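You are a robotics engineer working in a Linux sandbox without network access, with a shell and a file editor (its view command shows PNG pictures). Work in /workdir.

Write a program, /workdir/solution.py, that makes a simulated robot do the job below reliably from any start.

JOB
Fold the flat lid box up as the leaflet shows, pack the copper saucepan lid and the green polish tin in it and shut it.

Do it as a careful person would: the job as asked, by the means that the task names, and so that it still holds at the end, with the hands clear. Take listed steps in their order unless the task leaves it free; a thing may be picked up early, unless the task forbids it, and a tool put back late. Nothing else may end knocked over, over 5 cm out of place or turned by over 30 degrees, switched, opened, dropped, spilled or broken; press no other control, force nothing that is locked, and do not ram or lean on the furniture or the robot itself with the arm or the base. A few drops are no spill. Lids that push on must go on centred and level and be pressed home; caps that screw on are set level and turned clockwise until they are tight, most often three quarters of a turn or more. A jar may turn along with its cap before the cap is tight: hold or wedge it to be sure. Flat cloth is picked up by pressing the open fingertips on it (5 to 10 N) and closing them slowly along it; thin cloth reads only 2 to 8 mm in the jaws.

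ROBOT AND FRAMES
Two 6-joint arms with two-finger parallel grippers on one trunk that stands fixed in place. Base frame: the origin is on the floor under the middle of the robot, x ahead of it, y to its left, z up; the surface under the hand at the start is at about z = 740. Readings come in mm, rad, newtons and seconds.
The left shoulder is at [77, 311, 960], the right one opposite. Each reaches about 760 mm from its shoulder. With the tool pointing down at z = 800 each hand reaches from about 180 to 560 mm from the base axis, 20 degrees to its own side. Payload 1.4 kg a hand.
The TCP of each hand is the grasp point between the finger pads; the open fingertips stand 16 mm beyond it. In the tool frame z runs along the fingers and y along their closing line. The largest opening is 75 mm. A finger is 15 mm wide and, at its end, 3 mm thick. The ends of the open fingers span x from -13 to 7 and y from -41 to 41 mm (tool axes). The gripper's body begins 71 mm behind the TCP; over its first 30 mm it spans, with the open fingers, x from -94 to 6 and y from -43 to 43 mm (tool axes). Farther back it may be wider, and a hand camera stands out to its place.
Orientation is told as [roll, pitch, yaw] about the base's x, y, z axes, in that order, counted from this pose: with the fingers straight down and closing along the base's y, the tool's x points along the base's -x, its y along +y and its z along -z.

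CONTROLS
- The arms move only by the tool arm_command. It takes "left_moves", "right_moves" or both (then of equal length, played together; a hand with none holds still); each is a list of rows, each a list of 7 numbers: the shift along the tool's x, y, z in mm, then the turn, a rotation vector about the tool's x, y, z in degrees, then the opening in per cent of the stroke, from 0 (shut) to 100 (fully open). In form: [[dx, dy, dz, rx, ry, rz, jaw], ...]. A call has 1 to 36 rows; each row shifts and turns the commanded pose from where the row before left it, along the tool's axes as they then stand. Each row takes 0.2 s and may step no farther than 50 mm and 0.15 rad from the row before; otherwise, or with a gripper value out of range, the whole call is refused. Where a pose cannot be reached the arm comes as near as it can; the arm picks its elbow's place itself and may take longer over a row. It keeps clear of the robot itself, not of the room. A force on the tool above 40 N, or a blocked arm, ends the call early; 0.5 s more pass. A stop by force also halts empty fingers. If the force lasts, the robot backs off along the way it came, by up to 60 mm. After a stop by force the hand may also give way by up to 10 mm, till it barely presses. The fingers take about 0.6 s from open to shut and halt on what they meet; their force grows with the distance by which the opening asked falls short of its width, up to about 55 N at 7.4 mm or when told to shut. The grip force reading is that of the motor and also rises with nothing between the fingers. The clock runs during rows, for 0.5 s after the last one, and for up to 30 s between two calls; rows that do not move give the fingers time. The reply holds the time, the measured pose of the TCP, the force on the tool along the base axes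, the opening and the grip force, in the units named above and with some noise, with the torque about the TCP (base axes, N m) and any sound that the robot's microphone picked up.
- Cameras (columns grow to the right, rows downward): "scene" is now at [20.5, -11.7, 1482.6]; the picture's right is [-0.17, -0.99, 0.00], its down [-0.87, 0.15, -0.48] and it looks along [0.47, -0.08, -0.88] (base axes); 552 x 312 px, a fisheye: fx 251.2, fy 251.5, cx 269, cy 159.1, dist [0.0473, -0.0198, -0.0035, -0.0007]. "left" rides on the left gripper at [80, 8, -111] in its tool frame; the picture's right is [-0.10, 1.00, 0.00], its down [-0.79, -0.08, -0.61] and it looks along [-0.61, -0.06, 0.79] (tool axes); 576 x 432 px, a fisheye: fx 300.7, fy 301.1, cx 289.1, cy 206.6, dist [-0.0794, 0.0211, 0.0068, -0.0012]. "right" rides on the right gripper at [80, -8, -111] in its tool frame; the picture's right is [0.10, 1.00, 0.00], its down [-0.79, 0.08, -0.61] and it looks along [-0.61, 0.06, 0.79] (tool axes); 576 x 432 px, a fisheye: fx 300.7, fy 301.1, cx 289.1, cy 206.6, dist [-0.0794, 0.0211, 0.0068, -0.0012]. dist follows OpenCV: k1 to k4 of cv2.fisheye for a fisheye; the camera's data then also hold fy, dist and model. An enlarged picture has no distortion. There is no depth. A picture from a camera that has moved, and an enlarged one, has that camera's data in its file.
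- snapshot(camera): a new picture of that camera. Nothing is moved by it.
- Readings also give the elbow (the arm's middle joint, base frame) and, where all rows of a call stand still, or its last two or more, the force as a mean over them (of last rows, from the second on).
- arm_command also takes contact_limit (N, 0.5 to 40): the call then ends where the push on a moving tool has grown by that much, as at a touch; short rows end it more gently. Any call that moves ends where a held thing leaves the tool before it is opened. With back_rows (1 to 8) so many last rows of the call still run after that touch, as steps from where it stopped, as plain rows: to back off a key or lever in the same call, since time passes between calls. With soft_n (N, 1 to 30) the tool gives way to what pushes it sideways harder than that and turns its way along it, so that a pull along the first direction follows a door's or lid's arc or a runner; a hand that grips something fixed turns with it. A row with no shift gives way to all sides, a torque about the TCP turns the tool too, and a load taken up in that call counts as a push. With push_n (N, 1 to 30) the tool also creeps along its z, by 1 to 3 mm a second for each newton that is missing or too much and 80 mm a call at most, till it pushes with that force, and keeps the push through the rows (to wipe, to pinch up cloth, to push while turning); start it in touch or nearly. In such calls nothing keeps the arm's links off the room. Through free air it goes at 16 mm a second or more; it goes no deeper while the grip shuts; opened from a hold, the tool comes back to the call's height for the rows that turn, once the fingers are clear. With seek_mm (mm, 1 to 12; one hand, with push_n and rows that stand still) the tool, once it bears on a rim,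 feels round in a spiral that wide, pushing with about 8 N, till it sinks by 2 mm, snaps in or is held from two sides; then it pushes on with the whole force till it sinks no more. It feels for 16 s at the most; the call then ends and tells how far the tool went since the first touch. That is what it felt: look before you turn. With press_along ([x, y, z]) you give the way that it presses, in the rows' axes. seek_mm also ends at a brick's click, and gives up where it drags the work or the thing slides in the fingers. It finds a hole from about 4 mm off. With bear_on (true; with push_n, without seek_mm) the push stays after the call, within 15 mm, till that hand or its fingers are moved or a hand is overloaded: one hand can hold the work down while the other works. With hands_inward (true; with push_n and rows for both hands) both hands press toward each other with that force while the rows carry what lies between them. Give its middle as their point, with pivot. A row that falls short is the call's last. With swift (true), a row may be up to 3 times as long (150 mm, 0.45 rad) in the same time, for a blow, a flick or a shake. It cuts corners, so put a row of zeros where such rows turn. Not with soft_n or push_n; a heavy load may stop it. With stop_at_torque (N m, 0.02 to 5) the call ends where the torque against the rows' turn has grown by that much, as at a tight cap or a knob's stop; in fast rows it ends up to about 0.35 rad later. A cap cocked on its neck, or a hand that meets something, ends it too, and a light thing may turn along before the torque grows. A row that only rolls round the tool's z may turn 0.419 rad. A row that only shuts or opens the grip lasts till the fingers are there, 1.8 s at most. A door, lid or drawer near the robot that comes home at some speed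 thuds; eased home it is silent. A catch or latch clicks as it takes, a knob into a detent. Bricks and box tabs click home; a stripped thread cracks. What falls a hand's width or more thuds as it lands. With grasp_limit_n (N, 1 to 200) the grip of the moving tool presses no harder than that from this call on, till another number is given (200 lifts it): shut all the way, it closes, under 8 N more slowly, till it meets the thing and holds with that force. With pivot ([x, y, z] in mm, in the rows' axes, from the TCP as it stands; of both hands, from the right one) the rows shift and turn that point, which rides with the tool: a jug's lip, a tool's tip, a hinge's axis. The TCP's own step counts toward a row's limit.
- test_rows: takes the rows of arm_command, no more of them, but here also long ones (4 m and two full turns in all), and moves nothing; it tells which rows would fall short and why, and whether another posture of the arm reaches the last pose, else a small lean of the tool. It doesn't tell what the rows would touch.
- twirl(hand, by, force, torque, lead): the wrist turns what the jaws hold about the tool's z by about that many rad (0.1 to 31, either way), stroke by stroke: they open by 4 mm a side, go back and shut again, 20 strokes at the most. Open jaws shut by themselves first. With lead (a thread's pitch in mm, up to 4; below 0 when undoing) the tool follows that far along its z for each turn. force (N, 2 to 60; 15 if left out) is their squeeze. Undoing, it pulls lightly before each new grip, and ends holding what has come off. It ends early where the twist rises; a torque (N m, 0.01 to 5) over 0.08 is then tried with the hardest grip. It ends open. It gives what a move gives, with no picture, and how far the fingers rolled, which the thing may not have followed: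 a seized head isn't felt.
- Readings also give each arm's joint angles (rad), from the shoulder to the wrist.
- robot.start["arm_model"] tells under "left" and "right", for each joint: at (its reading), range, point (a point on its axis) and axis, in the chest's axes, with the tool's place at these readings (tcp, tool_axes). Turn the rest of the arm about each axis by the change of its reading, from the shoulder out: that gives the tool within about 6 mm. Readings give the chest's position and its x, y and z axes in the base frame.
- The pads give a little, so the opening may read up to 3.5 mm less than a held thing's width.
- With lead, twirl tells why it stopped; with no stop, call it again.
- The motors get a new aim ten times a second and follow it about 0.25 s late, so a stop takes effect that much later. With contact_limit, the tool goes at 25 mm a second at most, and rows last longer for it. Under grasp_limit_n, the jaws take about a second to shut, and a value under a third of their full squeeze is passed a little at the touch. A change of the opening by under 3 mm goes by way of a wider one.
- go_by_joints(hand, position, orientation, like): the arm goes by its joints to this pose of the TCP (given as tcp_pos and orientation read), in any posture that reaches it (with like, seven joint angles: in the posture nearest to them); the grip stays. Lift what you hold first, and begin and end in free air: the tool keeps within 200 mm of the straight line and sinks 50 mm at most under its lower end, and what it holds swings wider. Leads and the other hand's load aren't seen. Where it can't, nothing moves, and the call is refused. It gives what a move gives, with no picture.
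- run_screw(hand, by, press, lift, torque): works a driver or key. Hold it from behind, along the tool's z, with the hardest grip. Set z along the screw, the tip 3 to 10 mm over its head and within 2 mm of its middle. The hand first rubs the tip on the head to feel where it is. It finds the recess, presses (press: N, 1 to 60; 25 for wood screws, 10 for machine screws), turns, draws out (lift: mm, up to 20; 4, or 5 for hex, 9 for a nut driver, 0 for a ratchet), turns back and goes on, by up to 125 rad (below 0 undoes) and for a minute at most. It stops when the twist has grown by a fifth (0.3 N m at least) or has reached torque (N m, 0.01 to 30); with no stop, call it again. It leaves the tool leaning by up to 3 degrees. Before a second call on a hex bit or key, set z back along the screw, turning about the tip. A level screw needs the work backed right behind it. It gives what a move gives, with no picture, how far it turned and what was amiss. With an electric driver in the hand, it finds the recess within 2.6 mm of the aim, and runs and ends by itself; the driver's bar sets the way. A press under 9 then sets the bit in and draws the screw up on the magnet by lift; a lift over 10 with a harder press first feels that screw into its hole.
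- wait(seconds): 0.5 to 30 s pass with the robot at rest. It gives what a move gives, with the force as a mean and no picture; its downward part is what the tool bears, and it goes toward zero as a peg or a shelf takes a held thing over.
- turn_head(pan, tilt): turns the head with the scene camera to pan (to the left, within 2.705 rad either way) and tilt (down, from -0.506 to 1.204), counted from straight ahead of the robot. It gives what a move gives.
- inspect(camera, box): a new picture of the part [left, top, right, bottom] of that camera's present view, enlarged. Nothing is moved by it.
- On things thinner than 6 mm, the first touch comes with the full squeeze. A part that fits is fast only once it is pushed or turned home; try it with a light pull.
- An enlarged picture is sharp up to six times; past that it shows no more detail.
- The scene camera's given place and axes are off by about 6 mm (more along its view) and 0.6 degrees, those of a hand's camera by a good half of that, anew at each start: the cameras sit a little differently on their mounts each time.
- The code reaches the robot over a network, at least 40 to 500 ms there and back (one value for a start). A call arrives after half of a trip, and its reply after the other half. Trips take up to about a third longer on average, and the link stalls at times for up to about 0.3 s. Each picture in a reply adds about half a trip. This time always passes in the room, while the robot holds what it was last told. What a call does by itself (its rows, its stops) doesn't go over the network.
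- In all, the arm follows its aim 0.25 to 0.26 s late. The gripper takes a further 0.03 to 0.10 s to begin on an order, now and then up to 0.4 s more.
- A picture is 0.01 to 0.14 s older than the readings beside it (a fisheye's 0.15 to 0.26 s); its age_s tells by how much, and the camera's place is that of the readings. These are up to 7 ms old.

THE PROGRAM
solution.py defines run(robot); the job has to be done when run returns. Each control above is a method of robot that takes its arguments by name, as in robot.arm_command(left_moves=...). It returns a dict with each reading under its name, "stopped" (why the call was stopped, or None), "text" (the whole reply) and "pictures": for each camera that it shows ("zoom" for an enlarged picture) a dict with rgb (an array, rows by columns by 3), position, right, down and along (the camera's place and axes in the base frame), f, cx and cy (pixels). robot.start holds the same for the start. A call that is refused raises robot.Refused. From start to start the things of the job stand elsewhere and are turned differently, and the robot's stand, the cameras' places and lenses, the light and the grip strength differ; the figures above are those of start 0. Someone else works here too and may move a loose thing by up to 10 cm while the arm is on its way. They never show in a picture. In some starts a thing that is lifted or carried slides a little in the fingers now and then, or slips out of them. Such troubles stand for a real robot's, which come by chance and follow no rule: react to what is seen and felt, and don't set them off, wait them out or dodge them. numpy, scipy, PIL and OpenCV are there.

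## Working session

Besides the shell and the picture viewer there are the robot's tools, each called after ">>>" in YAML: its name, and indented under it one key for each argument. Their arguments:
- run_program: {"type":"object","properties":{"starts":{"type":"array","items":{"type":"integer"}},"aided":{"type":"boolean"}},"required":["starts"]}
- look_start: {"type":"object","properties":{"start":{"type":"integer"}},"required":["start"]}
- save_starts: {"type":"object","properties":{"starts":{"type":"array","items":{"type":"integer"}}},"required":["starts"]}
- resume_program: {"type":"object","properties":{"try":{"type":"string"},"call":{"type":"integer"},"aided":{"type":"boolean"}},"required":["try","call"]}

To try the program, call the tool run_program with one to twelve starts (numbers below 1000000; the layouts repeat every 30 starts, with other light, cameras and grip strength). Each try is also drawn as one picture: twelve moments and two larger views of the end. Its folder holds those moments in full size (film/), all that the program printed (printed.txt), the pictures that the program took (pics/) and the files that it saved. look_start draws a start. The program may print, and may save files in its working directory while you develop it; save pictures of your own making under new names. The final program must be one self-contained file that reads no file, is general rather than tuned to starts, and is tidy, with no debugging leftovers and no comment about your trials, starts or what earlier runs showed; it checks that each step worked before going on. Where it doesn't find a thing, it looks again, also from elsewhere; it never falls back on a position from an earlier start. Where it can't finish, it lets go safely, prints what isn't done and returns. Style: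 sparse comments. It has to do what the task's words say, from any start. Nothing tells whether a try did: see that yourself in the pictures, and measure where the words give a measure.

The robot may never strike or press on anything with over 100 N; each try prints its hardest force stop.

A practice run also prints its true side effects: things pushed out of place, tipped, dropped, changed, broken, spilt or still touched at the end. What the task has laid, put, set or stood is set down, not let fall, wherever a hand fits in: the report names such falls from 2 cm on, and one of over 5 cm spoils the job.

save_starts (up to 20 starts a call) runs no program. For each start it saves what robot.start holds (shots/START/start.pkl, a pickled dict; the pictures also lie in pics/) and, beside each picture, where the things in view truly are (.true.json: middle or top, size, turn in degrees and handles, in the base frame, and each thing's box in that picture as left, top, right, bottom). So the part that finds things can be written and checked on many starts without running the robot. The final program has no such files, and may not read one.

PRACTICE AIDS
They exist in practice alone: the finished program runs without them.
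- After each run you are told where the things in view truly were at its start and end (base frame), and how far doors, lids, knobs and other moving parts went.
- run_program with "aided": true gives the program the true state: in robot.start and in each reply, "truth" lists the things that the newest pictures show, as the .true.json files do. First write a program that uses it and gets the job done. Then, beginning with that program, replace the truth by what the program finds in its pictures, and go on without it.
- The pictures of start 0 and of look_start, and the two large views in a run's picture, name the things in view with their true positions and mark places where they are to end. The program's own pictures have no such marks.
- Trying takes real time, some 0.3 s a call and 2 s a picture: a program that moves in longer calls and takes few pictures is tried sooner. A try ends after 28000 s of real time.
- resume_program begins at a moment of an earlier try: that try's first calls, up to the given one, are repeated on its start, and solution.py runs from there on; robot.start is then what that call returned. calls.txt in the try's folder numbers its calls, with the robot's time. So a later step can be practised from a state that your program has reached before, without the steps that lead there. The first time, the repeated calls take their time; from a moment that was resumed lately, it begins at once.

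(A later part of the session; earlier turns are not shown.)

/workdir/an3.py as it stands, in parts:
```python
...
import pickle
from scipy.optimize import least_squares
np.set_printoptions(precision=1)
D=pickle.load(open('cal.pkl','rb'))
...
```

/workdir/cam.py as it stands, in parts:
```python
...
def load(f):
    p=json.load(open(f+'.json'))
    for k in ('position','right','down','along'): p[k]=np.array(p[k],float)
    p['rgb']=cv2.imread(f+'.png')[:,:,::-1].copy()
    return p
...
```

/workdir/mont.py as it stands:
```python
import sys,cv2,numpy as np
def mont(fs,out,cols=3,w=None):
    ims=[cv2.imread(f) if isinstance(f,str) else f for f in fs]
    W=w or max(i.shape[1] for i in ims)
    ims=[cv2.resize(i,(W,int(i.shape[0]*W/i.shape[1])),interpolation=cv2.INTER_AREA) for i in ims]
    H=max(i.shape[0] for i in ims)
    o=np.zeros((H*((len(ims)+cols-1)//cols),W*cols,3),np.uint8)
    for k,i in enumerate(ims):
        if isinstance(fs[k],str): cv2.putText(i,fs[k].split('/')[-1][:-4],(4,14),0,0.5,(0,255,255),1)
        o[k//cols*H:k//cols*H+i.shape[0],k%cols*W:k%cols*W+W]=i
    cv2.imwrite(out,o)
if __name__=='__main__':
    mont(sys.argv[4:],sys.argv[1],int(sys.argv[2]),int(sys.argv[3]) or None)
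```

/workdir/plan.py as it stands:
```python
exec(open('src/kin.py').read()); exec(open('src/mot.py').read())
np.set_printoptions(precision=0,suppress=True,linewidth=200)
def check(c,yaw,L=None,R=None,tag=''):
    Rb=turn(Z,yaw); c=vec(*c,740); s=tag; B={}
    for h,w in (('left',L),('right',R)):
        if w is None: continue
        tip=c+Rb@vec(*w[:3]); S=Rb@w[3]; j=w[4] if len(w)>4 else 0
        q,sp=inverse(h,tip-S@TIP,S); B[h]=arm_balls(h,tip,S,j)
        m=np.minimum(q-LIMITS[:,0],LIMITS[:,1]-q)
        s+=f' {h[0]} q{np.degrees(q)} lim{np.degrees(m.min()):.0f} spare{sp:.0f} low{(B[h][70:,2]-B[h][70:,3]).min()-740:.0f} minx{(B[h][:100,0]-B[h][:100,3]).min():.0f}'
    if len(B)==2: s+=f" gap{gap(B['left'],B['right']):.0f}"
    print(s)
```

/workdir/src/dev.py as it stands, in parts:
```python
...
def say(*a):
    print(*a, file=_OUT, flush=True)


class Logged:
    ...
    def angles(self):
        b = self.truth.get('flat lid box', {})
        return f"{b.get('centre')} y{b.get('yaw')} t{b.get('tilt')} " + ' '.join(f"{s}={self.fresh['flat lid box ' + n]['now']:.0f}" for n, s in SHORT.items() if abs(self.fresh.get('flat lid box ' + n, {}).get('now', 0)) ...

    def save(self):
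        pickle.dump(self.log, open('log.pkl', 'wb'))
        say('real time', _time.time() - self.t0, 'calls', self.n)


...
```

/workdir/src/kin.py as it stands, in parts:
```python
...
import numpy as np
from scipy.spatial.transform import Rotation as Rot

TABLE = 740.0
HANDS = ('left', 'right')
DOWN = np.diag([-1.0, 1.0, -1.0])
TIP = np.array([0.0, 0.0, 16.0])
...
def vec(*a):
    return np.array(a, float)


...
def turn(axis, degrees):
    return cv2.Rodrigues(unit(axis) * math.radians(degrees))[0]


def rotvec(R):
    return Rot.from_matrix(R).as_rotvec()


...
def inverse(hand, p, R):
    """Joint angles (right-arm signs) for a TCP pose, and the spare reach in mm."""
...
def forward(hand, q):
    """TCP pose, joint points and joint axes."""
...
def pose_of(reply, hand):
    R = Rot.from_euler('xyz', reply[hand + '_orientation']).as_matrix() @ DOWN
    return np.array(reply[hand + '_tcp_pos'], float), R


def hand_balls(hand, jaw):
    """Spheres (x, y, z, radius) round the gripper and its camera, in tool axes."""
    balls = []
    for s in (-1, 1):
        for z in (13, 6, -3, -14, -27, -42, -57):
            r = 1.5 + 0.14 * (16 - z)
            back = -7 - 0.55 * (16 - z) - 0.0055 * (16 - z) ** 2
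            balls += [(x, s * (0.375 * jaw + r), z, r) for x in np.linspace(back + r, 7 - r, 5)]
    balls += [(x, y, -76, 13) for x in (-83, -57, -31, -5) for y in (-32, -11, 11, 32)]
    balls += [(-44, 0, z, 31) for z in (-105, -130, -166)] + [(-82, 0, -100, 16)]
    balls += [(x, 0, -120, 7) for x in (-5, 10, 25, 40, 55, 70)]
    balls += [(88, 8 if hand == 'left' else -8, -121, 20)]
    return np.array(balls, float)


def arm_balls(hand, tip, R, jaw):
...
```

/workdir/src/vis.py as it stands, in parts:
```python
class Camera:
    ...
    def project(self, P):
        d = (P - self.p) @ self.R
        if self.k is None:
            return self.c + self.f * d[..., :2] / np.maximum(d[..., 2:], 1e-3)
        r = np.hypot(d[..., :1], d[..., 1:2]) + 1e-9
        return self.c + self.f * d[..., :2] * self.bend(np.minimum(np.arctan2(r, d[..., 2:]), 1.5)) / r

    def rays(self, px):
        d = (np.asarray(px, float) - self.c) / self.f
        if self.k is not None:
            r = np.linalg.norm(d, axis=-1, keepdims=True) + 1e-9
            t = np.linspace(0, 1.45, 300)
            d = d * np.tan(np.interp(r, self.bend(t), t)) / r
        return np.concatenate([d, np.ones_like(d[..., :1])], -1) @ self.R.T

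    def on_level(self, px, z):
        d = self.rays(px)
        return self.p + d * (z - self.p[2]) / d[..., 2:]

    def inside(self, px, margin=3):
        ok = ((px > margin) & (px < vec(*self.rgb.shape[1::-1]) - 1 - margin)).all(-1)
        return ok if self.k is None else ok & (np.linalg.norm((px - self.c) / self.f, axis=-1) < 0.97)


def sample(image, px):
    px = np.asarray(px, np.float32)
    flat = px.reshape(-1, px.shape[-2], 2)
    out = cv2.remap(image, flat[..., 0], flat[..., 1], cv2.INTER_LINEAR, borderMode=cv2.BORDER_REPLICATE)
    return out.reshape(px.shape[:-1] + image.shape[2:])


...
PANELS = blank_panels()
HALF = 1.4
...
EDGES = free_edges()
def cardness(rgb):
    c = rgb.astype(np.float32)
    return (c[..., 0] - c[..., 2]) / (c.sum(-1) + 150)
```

```bash
cd /workdir; cat > an4.py <<'E'
from plan import *
exec(open('src/vis.py').read())
import pickle
np.set_printoptions(precision=1)
def tips(st,h):
    cam=Camera(st['pictures'][h]); p,R=pose_of(st,h); cam.p=R.T@(cam.p-p); cam.R=R.T@cam.R
    g=cam.rgb.astype(np.float32).mean(2); rays=[]; crops=[]
    for s in (-1,1):
        c=cam.project(vec(5,s*39,16)); u,v=np.meshgrid(np.arange(-25,25,.25),np.arange(-25,30,.25))
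        im=sample(g,np.stack([u,v],-1)+c); bg=np.median(im[:40]); fg=np.percentile(im[-40:],10)
        if np.ptp(np.percentile(im[:40],[2,98]))>0.4*bg or bg<2*fg: return None
        m=(im<(bg*.6+fg*.4)).astype(np.uint8); n,l,stt,_=cv2.connectedComponentsWithStats(m); k=1+stt[1:,4].argmax(); ys,xs=np.nonzero(l==k)
        if ys.min()<10: return None
        top=ys<ys.min()+10; rays.append(cam.rays(c+vec(xs[top].mean(),ys.min())*.25-25))
        crops.append(sample(cam.rgb,np.stack([u,v],-1)+c)[:,:,::-1])
    t=np.linalg.lstsq(np.column_stack([-rays[0],rays[1]]),vec(0,78,0),rcond=None)[0]
    return cam.p+(t[0]*rays[0]+t[1]*rays[1])/2,np.hstack(crops)
A=[];ims=[]
for s in range(30):
    st=pickle.load(open(f'shots/{s}/start.pkl','rb'))
    for h in HANDS:
        t=tips(st,h)
        if t is not None:
            A.append(t[0]); ims.append(t[1])
            if s in (22,1,21): print(s,h,t[0])
A=np.array(A);print(len(A),np.median(A,0),A.mean(0),A.std(0))
for s in (22,1,21):
    log=pickle.load(open(f'runs/010_start{s}/log.pkl','rb')); done=set()
    for n,kw,r in log:
        if 'left_tcp_pos' in r: now=r
        for h,pic in r['pictures'].items():
            if h in HANDS and h not in done:
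                done.add(h); cam=Camera(pic); p,R=pose_of(now,h); cam.p=R.T@(cam.p-p); cam.R=R.T@cam.R
                m={(22,'left'):[-5,-5.7,6.2,.3,.5,.2],(22,'right'):[3.2,-1.8,4,0,.3,.1],(1,'left'):[-.3,-1.3,-1.3,.1,.1,0],(1,'right'):[1.2,-.9,-.9,.5,-.1,0],(21,'left'):[3.8,2.3,-5.5,.45,0,0],(21,'right'):[2.2,1.5,1.6,.3,.15,-.1]}[s,h]
                cam.p+=m[:3]; cam.R=Rot.from_rotvec(np.radians(m[3:])).as_matrix()@cam.R
                g=cam.rgb[150:230,250:330].mean(2); ys,xs=np.nonzero(g<np.median(g[:10])*.65); px=vec(xs[ys<ys.min()+3].mean()+250,ys.min()+149.5)
                print(s,h,px,cam.on_level(px,16))
from mont import mont
mont(ims[:8],'pics/a.png',4)
E
python3 an4.py
```

```text
1 right [ 6.2  2.5 17.3]
21 left [ 2.4 -3.5 21.1]
22 left [7.6 4.9 8.7]
36 [ 7.  -0.8 16. ] [ 6.8 -0.3 16.2] [2.8 2.3 4.3]
22 right [291.9 179.5] [ 6.6 -1.8 16. ]
22 left [298.1 170.5] [ 3.7 -1.9 16. ]
1 right [294.2 168.5] [ 7.9  0.6 16. ]
1 left [289.7 167.5] [ 6.2 -2.  16. ]
21 right [289.3 172.5] [ 8.5  1.1 16. ]
21 left [283.8 170.5] [ 6.1 -2.2 16. ]
```

View /workdir/pics/a.png

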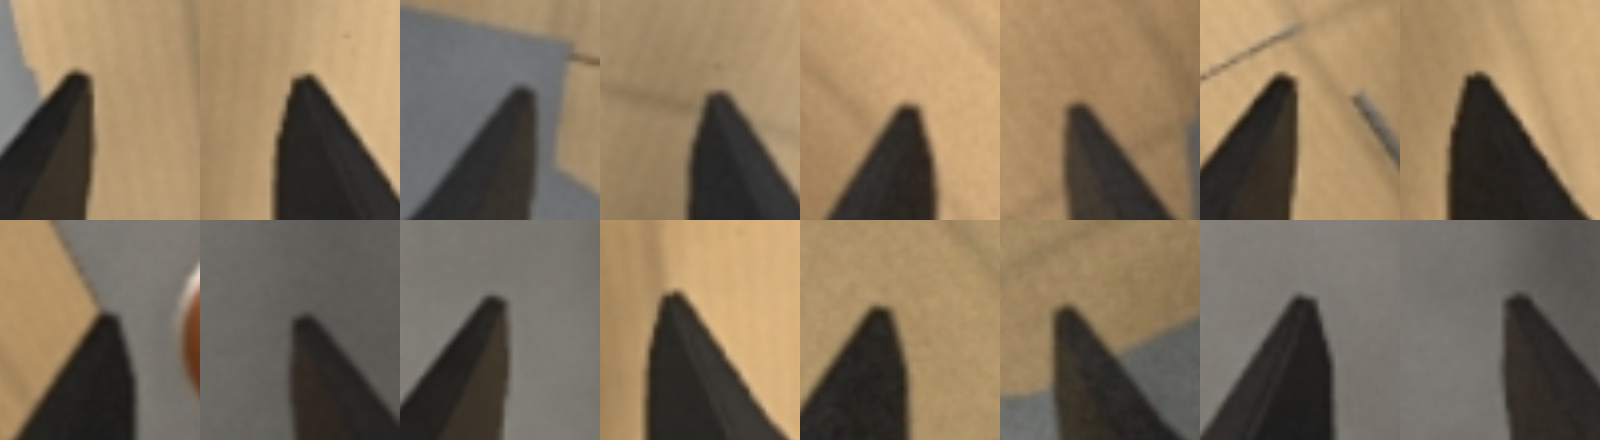

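```bash
cd /workdir; python3 - <<'E'
s=open('src/kin.py').read()
s=s.replace("from scipy.spatial.transform","from scipy.optimize import least_squares\nfrom scipy.spatial.transform")
s=s.replace('''def rotvec(R):''','''def spin(v):
    return cv2.Rodrigues(np.asarray(v, float))[0]


def rotvec(R):''')
s=s.replace('''def hand_balls(''','''def true_pose(hand, p, R, error):
    """Where a TCP read at (p, R) is, given six joint offsets and a shift, and the sag of the wrist."""
    q = inverse(hand, p, R)[0]
    p0, R0, pts, axes = forward(hand, q)
    weight = pts[4] + 63 * R0[:, 2]
    sag = [k * np.cross(weight - pts[j], -Z) @ axes[j] for j, k in enumerate((0, 0, 0, 1.1e-4, 1.4e-4, 0))]
    p1, R1, _, _ = forward(hand, q + error[:6] + sag)
    return p + p1 - p0 + error[6:9], R1 @ R0.T @ R


def hand_balls(''')
open('src/kin.py','w').write(s)
E
cat > src/mot.py <<'E'


def tool(yaw, lean=0.0, toward=0.0):
    """Tool axes: fingers down, the body side at `yaw`, the hand leaning `lean` degrees to the bearing `toward`."""
    return turn(turn(Z, toward) @ Y, lean) @ turn(Z, yaw) @ DOWN


class Stopped(Exception):
    """A move ended early."""


class Arms:
    """Turns way points (fingertip, tool axes, jaw) into rows and keeps track of the commanded poses."""

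    def __init__(self, robot):
        self.robot = robot
        self.error = {h: np.zeros(9) for h in HANDS}
        self.now = robot.wait(seconds=0.5)
        self.sent = {h: pose_of(self.now, h) for h in HANDS}
        self.jaw = {h: min(100.0, self.now[h + '_opening'] / 0.75) for h in HANDS}

    def to_tip(self, hand, p, R):
        p, R = true_pose(hand, p, R, self.error[hand])
        return p + R @ TIP, R

    def to_reading(self, hand, tip, axes):
        p, R = tip - axes @ TIP, axes
        for _ in range(3):
            got, S = true_pose(hand, p, R, self.error[hand])
            p, R = p + tip - axes @ TIP - got, axes @ S.T @ R
        return p, Rot.from_matrix(R).as_matrix()

    def tip(self, hand):
        return self.to_tip(hand, *pose_of(self.now, hand))

    def aim(self, hand):
        return (*self.to_tip(hand, *self.sent[hand]), self.jaw[hand])

    def shifted(self, hand, by, jaw=None):
        p, R, j = self.aim(hand)
        return p + by, R, j if jaw is None else jaw

    def play(self, speed=200.0, settle=0, **ways):
        """Each way is a list of way points; the ways of both hands are played point for point."""
        options = {k: ways.pop(k) for k in list(ways) if k not in HANDS}
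        track = {h: [self.aim(h)] for h in ways}
        for i in range(max(map(len, ways.values()))):
            legs, n = {}, 1
            for h, way in ways.items():
                p0, R0, j0 = track[h][-1]
                p, R, j = way[min(i, len(way) - 1)]
                legs[h] = p0, R0, j0, p - p0, rotvec(R0.T @ R), j - j0
                n = max(n, np.linalg.norm(p - p0) / (0.2 * speed), np.linalg.norm(legs[h][4]) / 0.135, abs(j - j0) / 35)
            n = math.ceil(n - 1e-3)
            for h, (p0, R0, j0, dp, dr, dj) in legs.items():
                track[h] += [(p0 + dp * k / n, R0 @ spin(dr * k / n), j0 + dj * k / n) for k in range(1, n + 1)]
        track = {h: t[1:] + t[-1:] * settle for h, t in track.items()}
        for first in range(0, max(map(len, track.values())), 36):
            rows = {h + '_moves': [self.row(h, *point) for point in t[first:first + 36]] for h, t in track.items()}
            self.now = self.robot.arm_command(**rows, **options)
            trouble = self.now['stopped'] or next((s for s in self.now['text'].split('\n') if 'out of reach' in s), None)
            if trouble:
                self.sent.update({h: pose_of(self.now, h) for h in ways})
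                raise Stopped(trouble)

    def row(self, hand, tip, axes, jaw):
        p0, R0 = self.sent[hand]
        p, R = self.sent[hand] = self.to_reading(hand, tip, axes)
        self.jaw[hand] = min(100.0, max(0.0, jaw))
        return [float(x) for x in (*R0.T @ (p - p0), *np.degrees(rotvec(R0.T @ R)), self.jaw[hand])]

    def press(self, **newtons):
        """Lower the hands in small steps until each bears its force."""
        for _ in range(15):
            lack = {h: want - self.now[h + '_ft_force'][2] for h, want in newtons.items()}
            ways = {h: [self.shifted(h, -Z * min(3.5, 1 + f / 3))] for h, f in lack.items() if f > 0.5}
            if not ways:
                return
            self.play(**ways)
E
cat > src/eye.py <<'E'


FLAT = np.vstack(list(EDGES.values()))


def flat_outline(x, y, yaw):
    R = turn(Z, yaw)
    return FLAT[:, :3] @ R.T + vec(x, y, TABLE + 2 * HALF), FLAT[:, 3:] @ R.T


def image_normals(cam, P, along, out):
    px = cam.project(P)
    t = cam.project(P + along) - px
    n = t[:, ::-1] * vec(1, -1) / (np.linalg.norm(t, axis=1, keepdims=True) + 1e-9)
    return px, n * np.where(((cam.project(P + out) - px) * n).sum(1, keepdims=True) < 0, -1, 1)


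def fit_flat(cam, place, spread, reaches):
    """Fit the flat blank's outline by moving the camera (first six of `spread`) and the blank (last three)."""
    p0, R0, K = cam.p, cam.R, cardness(cam.rgb)

    def outline(x):
        x = x * spread
        cam.p, cam.R = p0 + R0 @ x[:3], R0 @ spin(np.radians(x[3:6]))
        return flat_outline(*(place + x[6:]))

    def residuals(x):
        return np.r_[((cam.project(outline(x)[0][ok]) - hit[ok]) * n[ok]).sum(1) * 6 / reach, 0.5 * x]

    x = np.zeros(9)
    for reach in reaches:
        P, N = outline(x)
        px, n = image_normals(cam, P, np.cross(Z, N), N)
        blur = 0.6 + reach / 20
        soft = cv2.GaussianBlur(K, (0, 0), blur)
        line = px[:, None] + np.linspace(-reach, reach, 61)[:, None] * n[:, None]
        step = sample(soft, line - 1.5 * blur * n[:, None]) - sample(soft, line + 1.5 * blur * n[:, None])
        step *= (sample(cam.hidden, line) == 0) & cam.inside(line)
        best = step.argmax(1)
        hit = line[np.arange(len(P)), best]
        ok = (step.max(1) > 0.04) & (best % 60 > 0) & cam.inside(px) & (sample(cam.hidden, px) == 0)
        x = least_squares(residuals, x, loss='cauchy').x
    return x * spread, int((abs(residuals(x)[:-9]) < 1.5).sum())


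def find_flat(cam):
    """Rough place and yaw of the flat blank from a view of the whole table."""
    gx, gy = np.meshgrid(np.arange(-250, 1100, 5), np.arange(-750, 750, 5), indexing='ij')
    px = cam.project(np.stack([gx, gy, 0 * gx + TABLE], -1))
    K = sample(cardness(cam.rgb), px)
    seen = cam.inside(px) & (gx > 190) & (sample(cam.hidden, px) == 0)
    K = np.clip((K - np.median(K[seen & (gx < 900) & (abs(gy) < 550)]) - 0.06) / 0.03, -1, 1) * seen
    best = (-1, None)
    for yaw in range(-180, 180, 3):
        shape = np.zeros((161, 161), np.uint8)
        for _, _, _, outline in PANELS.values():
            cv2.fillPoly(shape, [np.int32(np.round(np.array(outline) @ turn(Z, yaw)[1::-1, :2].T / 5 + 80))], 1)
        mask = 2 * shape.astype(np.float32) - cv2.dilate(shape, np.ones((9, 9), np.uint8))
        _, score, _, (j, i) = cv2.minMaxLoc(cv2.matchTemplate(K.astype(np.float32), mask / np.float32(shape.sum()), cv2.TM_CCORR))
        if score > best[0]:
            best = score, vec(gx[i + 80, 0], gy[0, j + 80], yaw)
    return best


def fingertip_pixels(cam):
    """The two open fingertips in a hand camera that is posed in tool axes."""
    grey = cam.rgb.astype(np.float32).mean(2)
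    found = []
    for corner in TIP_CORNERS:
        grid = np.stack(np.meshgrid(np.arange(-25, 25, 0.25), np.arange(-28, 30, 0.25)), -1) + cam.project(corner)
        patch = sample(grey, grid)
        light, dark = np.median(patch[:40]), np.percentile(patch[-40:], 10)
        count, labels, stats, _ = cv2.connectedComponentsWithStats(np.uint8(patch < 0.6 * light + 0.4 * dark))
        if count < 2 or light < 2 * dark or np.ptp(np.percentile(patch[:40], [2, 98])) > 0.4 * light:
            found.append([np.nan] * 2)
            continue
        ys, xs = np.nonzero(labels == 1 + stats[1:, 4].argmax())
        found.append(grid[0, 0] + vec(xs[ys < ys.min() + 10].mean(), ys.min()) / 4 if ys.min() > 8 else [np.nan] * 2)
    return found


TIP_CORNERS = np.array([[7.0, -39, 16], [7.0, 39, 16]])


def mounted(cam, error):
    cam.p, cam.R = cam.p + cam.R @ error[:3], cam.R @ spin(np.radians(error[3:6]))
    return cam


class Eyes:
    """Hands out pictures whose camera poses are corrected, with the robot's own parts masked."""

    def __init__(self, robot, arms):
        self.robot, self.arms = robot, arms
        self.mount = {name: np.zeros(6) for name in ('scene', *HANDS)}
        self.wide = None

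    def correct(self, name, picture):
        cam = mounted(Camera(picture), self.mount[name])
        if name in HANDS:
            p, R = pose_of(self.arms.now, name)
            tp, tR = true_pose(name, p, R, self.arms.error[name])
            cam.p, cam.R = tp + tR @ R.T @ (cam.p - p), tR @ R.T @ cam.R
        cam.hidden = np.zeros(cam.rgb.shape[:2], np.uint8)
        for h in HANDS:
            balls = arm_balls(h, *self.arms.tip(h), self.arms.now[h + '_opening'] / 0.75)
            ring = np.array([math.cos(a) * cam.R[:, 0] + math.sin(a) * cam.R[:, 1] for a in np.arange(12) * math.pi / 6])
            for part in BALL_GROUPS[:3] if h == name else BALL_GROUPS:
                rim = (balls[part, None, :3] + (balls[part, None, 3:] + 4) * ring).reshape(-1, 3)
                rim = rim[(rim - cam.p) @ cam.R[:, 2] > 20]
                if len(rim) > 2:
                    cv2.fillConvexPoly(cam.hidden, cv2.convexHull(np.int32(np.clip(cam.project(rim), -9000, 9000))), 255)
        return cam

    def look(self, name):
        self.picture = self.robot.snapshot(camera=name)['pictures'][name]
        cam = self.correct(name, self.picture)
        if name == 'scene':
            self.wide = cam
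        return cam

    def zoom(self, points, margin=8):
        px = self.wide.project(points)
        box = np.clip(np.r_[px.min(0) - margin, px.max(0) + margin], 0, self.wide.rgb.shape[1::-1] * 2)
        return self.correct('scene', self.robot.inspect(camera='scene', box=[int(b) for b in box])['pictures']['zoom'])

    def sight_blank(self, hand, place):
        """One calibration view: the read TCP pose, the camera in tool axes, and its pose as the blank tells it."""
        cam = self.look(hand)
        _, support = fit_flat(cam, place, vec(10, 10, 10, 4, 4, 4, 0, 0, 0), (45, 30, 20, 12, 6, 3, 3))
        p, R = pose_of(self.arms.now, hand)
        own = Camera(self.picture)
        own.p, own.R = R.T @ (own.p - p), R.T @ own.R
        return (p, R, own, cam) if support > 60 else None

    def calibrate(self, hand, views):
        spread = np.r_[np.radians([0.6, 0.7, 0.7, 3, 1.2, 3]), 14, 8, 6, 3.5, 3.5, 4.5, 0.35, 0.35, 0.35]
        tips = np.ma.median(np.ma.masked_invalid([fingertip_pixels(v[2]) for v in views]), 0)
        own = views[0][2]
        p0, R0 = own.p, own.R

        def residuals(x):
            own.p, own.R = p0, R0
            mounted(own, (x * spread)[9:])
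            out = []
            for p, R, _, cam in views:
                tp, tR = true_pose(hand, p, R, x * spread)
                out += [*(tp + tR @ own.p - cam.p), *np.degrees(rotvec(tR @ own.R @ cam.R.T)) * 3]
            return np.r_[out, 3 * (own.project(TIP_CORNERS) - tips).filled(0).ravel(), 0.7 * x]

        fit = least_squares(residuals, np.zeros(15))
        fit = least_squares(residuals, fit.x, loss='cauchy', f_scale=2.5)
        self.arms.error[hand], self.mount[hand] = np.split(fit.x * spread, [9])
        return float(np.median(abs(fit.fun[:6 * len(views)])))
E
cat >> src/kin.py <<'E'


BALL_GROUPS = [slice(a, b) for a, b in ((0, 35), (35, 70), (70, 86), (86, 90), (90, 96), (96, 97), (97, 100), (99, 107), (107, 114))]
E
cat > src/job0.py <<'E'


SIGN = {'left': -1, 'right': 1}


class Job:
    def __init__(self, robot):
        self.robot = robot
        self.arms = Arms(robot)
        self.eyes = Eyes(robot, self.arms)

    def park(self, *hands, jaw=100):
        self.arms.play(**{h: [(vec(270, -470 * SIGN[h], 930), tool(-20 * SIGN[h]), jaw)] for h in hands})

    def survey(self):
        self.park(*HANDS)
        self.robot.turn_head(pan=0.1, tilt=1.1)
        score, place = find_flat(self.eyes.look('scene'))
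        cam = self.eyes.zoom(flat_outline(*place)[0])
        x, support = fit_flat(cam, place, vec(5, 5, 8, 0.5, 0.5, 0.5, 50, 50, 20), (20, 12, 6, 3, 3))
        self.eyes.mount['scene'], self.place = x[:6], place + x[6:]
        say('blank', round(score, 2), place, self.place, support, x[:6])

    def find_blank(self):
        score, place = find_flat(self.eyes.look('scene'))
        cam = self.eyes.zoom(flat_outline(*place)[0])
        x, support = fit_flat(cam, place, vec(0, 0, 0, 0, 0, 0, 50, 50, 20), (20, 12, 6, 3, 3))
        self.place = place + x[6:]
        say('blank', round(score, 2), place, self.place, support, self.robot.angles())

    def at(self, u, v, w, axes, jaw=0):
        R = turn(Z, self.place[2])
        return vec(*self.place[:2], TABLE) + R @ vec(u, v, w), R @ axes, jaw

    def calibrate(self):
        for h in HANDS:
            s, views = SIGN[h], []
            for x, y, z, yaw, lean, toward in ((-20, -70, 90, -45, 10, -130), (0, -40, 100, 0, 40, -90), (30, 0, 100, 35, 25, -140),
                                               (0, -50, 100, 90, 25, -150), (-30, -70, 90, 80, 5, -90), (-20, -30, 110, 10, 5, -130)):
                tip = vec(min(self.place[0], 430) + x, self.place[1] + s * y + (90 if h == 'left' else 0), TABLE + z)
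                self.arms.play(settle=1, **{h: [(tip, tool(s * yaw, lean, s * toward), 100)]})
                views.append(self.eyes.sight_blank(h, self.place))
            views = [v for v in views if v]
            e = self.eyes.calibrate(h, views)
            say(h, len(views), round(e, 2), np.degrees(self.arms.error[h][:6]), self.arms.error[h][6:], self.eyes.mount[h])
            self.park(h)
E
cat >> src/dev.py <<'E'


def show(a, tag, *hands):
    s = ''
    for h in hands:
        s += f" {h[0]} err {a.tip(h)[0] - a.aim(h)[0]} F {np.array(a.now[h + '_ft_force']).round()}"
    say(a.robot.n, tag, s, a.robot.angles())


def mark(job, name):
    """Save the program's state so that resume_program can go on from this call."""
    strip = lambda o: {k: v for k, v in vars(o).items() if k not in ('robot', 'arms', 'eyes')}
    pickle.dump((strip(job), strip(job.arms), strip(job.eyes), job.robot.n, job.robot.truth), open(f'state_{name}.pkl', 'wb'))
    say('== MARK', name, 'call', job.robot.n, 'time', job.arms.now['time'], job.robot.angles())


def restore(robot, blob):
    import base64, zlib
    j, a, e, robot.n, t = pickle.loads(zlib.decompress(base64.b64decode(blob)))
    robot.truth = {**t, **robot.truth}
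    job, arms, eyes = Job.__new__(Job), Arms.__new__(Arms), Eyes.__new__(Eyes)
    vars(job).update(j, robot=robot, arms=arms, eyes=eyes); vars(arms).update(a, robot=robot); vars(eyes).update(e, robot=robot, arms=arms)
    return job


def _cam(d):
    c = Camera.__new__(Camera); vars(c).update(d); return c
E
python3 - <<'E'
s=open('src/dev.py').read()
s=s.replace("if k not in ('robot', 'arms', 'eyes')}","if k not in ('robot', 'arms', 'eyes', 'picture')}\n    strip0 = strip\n    strip = lambda o: {k: ('OBJ', type(v).__name__, {a: (b * 0 if a in ('rgb', 'hidden') else b) for a, b in vars(v).items()}) if type(v).__name__ in ('Camera', 'Box') else v for k, v in strip0(o).items()}")
s=s.replace("    robot.truth = {**t","    j, a, e = [{k: _obj(v) for k, v in d.items()} for d in (j, a, e)]\n    robot.truth = {**t")
s=s[:s.index('def _cam')]+'''def _obj(v):
    if not (isinstance(v, tuple) and v and isinstance(v[0], str) and v[0] == 'OBJ'): return v
    k = globals()[v[1]]; c = k.__new__(k); vars(c).update(v[2]); return c
'''
open('src/dev.py','w').write(s)
E
cat > mk.sh <<'E'
# usage: sh mk.sh [runs/X/state_Y.pkl]
cat src/kin.py src/dev.py src/mot.py src/vis.py src/eye.py src/job0.py exp.py > solution.py
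[ -n "$1" ] && python3 -c "
import zlib,base64
print('STATE =',repr(base64.b64encode(zlib.compress(open('$1','rb').read())).decode()))" >> solution.py
python3 -m py_compile solution.py
E
cat > exp.py <<'E'


def run(robot):
    robot = Logged(robot)
    try:
        job = Job(robot)
        job.survey()
        say(robot.angles())
        job.calibrate()
        mark(job, 'cal')
        a, W = job.arms, job.at
        # single-hand pinch on the far side
        def pose(roll, gap, dz, V=-10):
            S = turn(Y, -roll); R = S @ tool(90, 10, -90)
            p = vec(96, V, 3) + S @ vec(gap / 2 + 1.5, 0, 0)
            return W(p[0], p[1], p[2] + dz, R, gap / 0.75)
        a.play(right=[pose(-2.3, 70, 80), pose(-2.3, 70, 8)])
        say(a.tip('right')[0])
        a.press(right=6); say(a.tip('right')[0])
        a.press(right=18); dz = a.aim('right')[0][2] - pose(-2.3, 70, 0)[0][2]
        show(a, f'down {dz:.1f}', 'right'); say(a.now['right_moment'])
        robot.snapshot(camera='right')
        for roll, gap in ((-2.5, 57), (-2.5, 52), (5, 52), (15, 52), (30, 52), (45, 52)):
            a.play(right=[pose(roll, gap, dz)], settle=1, grasp_limit_n=15); show(a, (roll, a.now['right_opening'], a.now['right_gripper_force']), 'right')
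            if roll in (5, 45): robot.snapshot(camera='right')
        a.play(right=[pose(45, 72, 10)], settle=2); show(a, 'free')
    finally:
        robot.save()
E
sh mk.sh
```

```text
(no output)
```

>>> run_program:
  starts: [21]
  aided: true

```text
start 21: the program ran to its end; ended at 64 s after 51 calls; force stops 0; side effects: none; picture: runs/011_start21/film.png
truly, at the start (base frame, mm): flat lid box middle [379.0, -1.0, 741.0], turned -12.0 degrees; copper saucepan lid middle [353.0, 476.0, 755.0], turned -112.0 degrees; flat lid box inside top [380.0, 1.0, 743.0], turned -12.0 degrees; green polish tin middle [512.0, -229.0, 749.0], turned -179.0 degrees; flat lid box inner wall middle [344.0, -173.0, 741.0], turned to -0.0 degrees (shut 90.0, open 0.0); flat lid box wall top middle [350.0, -143.0, 741.0], turned to -0.0 degrees (shut 90.0, open 0.0); flat lid box left lid wing middle [309.0, 245.0, 741.0], turned to 0.0 degrees (shut 90.0, open 0.0); flat lid box lid flap middle [445.0, 320.0, 741.0], turned to 0.0 degrees (shut 90.0, open 0.0); flat lid box front wall middle [357.0, -113.0, 741.0], turned to -0.0 degrees (shut 90.0, open 0.0); flat lid box left front ear middle [230.0, -85.0, 741.0], turned to -0.0 degrees (shut 90.0, open 0.0); flat lid box right front ear middle [483.0, -137.0, 741.0], turned to -0.0 degrees (shut 90.0, open 0.0); flat lid box lid middle [424.0, 218.0, 741.0], turned to 0.0 degrees (shut 90.0, open 0.0); flat lid box left back ear middle [276.0, 135.0, 741.0], turned to 0.0 degrees (shut 90.0, open 0.0)
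truly, at the end (base frame, mm): flat lid box middle [385.0, -1.0, 742.0], turned -12.0 degrees; copper saucepan lid middle [353.0, 476.0, 755.0], turned -112.0 degrees; flat lid box inside top [385.0, 1.0, 743.0], turned -12.0 degrees; green polish tin middle [512.0, -229.0, 749.0], turned -179.0 degrees; flat lid box right side middle [511.0, -27.0, 744.0], turned to 4.3 degrees (shut 90.0, open 0.0); flat lid box right front ear middle [488.0, -137.0, 744.0], turned to 0.0 degrees (shut 90.0, open 0.0); flat lid box right back ear middle [534.0, 83.0, 744.0], turned to 0.0 degrees (shut 90.0, open 0.0); flat lid box front wall middle [361.0, -112.0, 742.0], turned to 0.1 degrees (shut 90.0, open 0.0); flat lid box back wall middle [408.0, 111.0, 742.0], turned to -0.0 degrees (shut 90.0, open 0.0); flat lid box wall top middle [355.0, -143.0, 742.0], turned to -0.0 degrees (shut 90.0, open 0.0); flat lid box inner wall middle [349.0, -172.0, 742.0], turned to -0.0 degrees (shut 90.0, open 0.0); flat lid box left side middle [258.0, 26.0, 742.0], turned to -0.0 degrees (shut 90.0, open 0.0); flat lid box right lid wing middle [547.0, 197.0, 742.0], turned to 0.0 degrees (shut 90.0, open 0.0); flat lid box left front ear middle [235.0, -84.0, 742.0], turned to 0.1 degrees (shut 90.0, open 0.0); flat lid box lid middle [430.0, 218.0, 741.0], turned to 0.0 degrees (shut 90.0, open 0.0); flat lid box left back ear middle [281.0, 136.0, 742.0], turned to 0.0 degrees (shut 90.0, open 0.0)
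truly, parts that move: flat lid box inner wall turns from 90 (shut) to 0 (open) degrees: -0 at the start, -0 to -0 on the way, -0 at the end; flat lid box wall top turns from 90 (shut) to 0 (open) degrees: -0 at the start, -0 to -0 on the way, -0 at the end; flat lid box left lid wing turns from 90 (shut) to 0 (open) degrees: 0 at the start, 0 to 0 on the way, 0 at the end; flat lid box lid flap turns from 90 (shut) to 0 (open) degrees: 0 at the start, 0 to 0 on the way, 0 at the end; flat lid box front wall turns from 90 (shut) to 0 (open) degrees: -0 at the start, -0 to 0.1 on the way, 0.1 at the end; flat lid box left front ear turns from 90 (shut) to 0 (open) degrees: -0 at the start, -0 to 0.1 on the way, 0.1 at the end; flat lid box right front ear turns from 90 (shut) to 0 (open) degrees: -0 at the start, -0 to -0 on the way, 0 at the end; flat lid box lid turns from 90 (shut) to 0 (open) degrees: 0 at the start, -0.1 to 0 on the way, 0 at the end
```

```bash
cd /workdir; cat > last.sh <<'E'
# usage: sh last.sh [cols width n_last_pictures]
d=$(ls -dt runs/* | head -1); echo $d; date; cat $d/out.txt; rm -f pics/a.png
fs=$(ls $d/pics/*.png | grep -v /000_ | tail -${3:-12}); [ -n "$fs" ] && python3 mont.py pics/a.png ${1:-3} ${2:-0} $fs
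E
sh last.sh 3 450 3
```

```text
runs/011_start21
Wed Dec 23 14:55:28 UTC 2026
blank 1.17 [375.   0. -12.] [378.5  -2.5 -11.7] 283 [-0.  -0.9 -5.1  0.3 -0.   0. ]
[379.0, -1.0, 741.0] y-12.0 t0 
left 6 0.31 [-0.   0.1  0.2  2.   0.6  4.3] [10.3 -1.4  0.2] [ 3.  -0.4 -6.6 -0.  -0.1  0.2]
right 6 0.43 [-0.6  0.2  0.1  2.5 -0.  -1.4] [8.  2.6 0.4] [ 1.2 -1.6  0.5  0.3  0.  -0.5]
== MARK cal call 31 time 42.5 [379.0, -1.0, 741.0] y-12.0 t0 
[508.  -39.6 751.2]
[506.8 -38.7 742.9]
41 down -14.8  r err [ 0.1 -0.1 13.5] F [ 5.  3. 19.] [379.0, -1.0, 741.0] y-12.0 t0 
[-0.13, 0.34, 0.02]
43 (-2.5, 59.2, 0.1)  r err [ 1.3  0.3 13.8] F [ 4.  0. 18.] [381.0, -1.0, 741.0] y-12.0 t0 
44 (-2.5, 57.8, 9.2)  r err [ 3.1 -0.3 13.8] F [ 7.  1. 18.] [381.0, -1.0, 741.0] y-12.0 t0 
45 (5, 57.0, 12.9)  r err [ 2.5 -1.1 13.9] F [ 2.  1. 20.] [381.0, -1.0, 741.0] y-12.0 t0 S+=9
47 (15, 53.0, 6.8)  r err [ 4.4 -2.7 14.3] F [-2.  0. 20.] [381.0, -1.0, 741.0] y-12.0 t0 S+=19
48 (30, 51.4, 0.1)  r err [ 7.1 -3.  15.2] F [-6.  3. 18.] [384.0, -1.0, 741.0] y-11.0 t0 S+=4
49 (45, 51.4, 0.1)  r err [ 9.9 -1.2 15.9] F [-1. -1. 10.] [387.0, -1.0, 741.0] y-11.0 t0 S+=4
51 free  [385.0, -1.0, 742.0] y-12.0 t0 S+=4
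real time 95.78017902374268 calls 51
```

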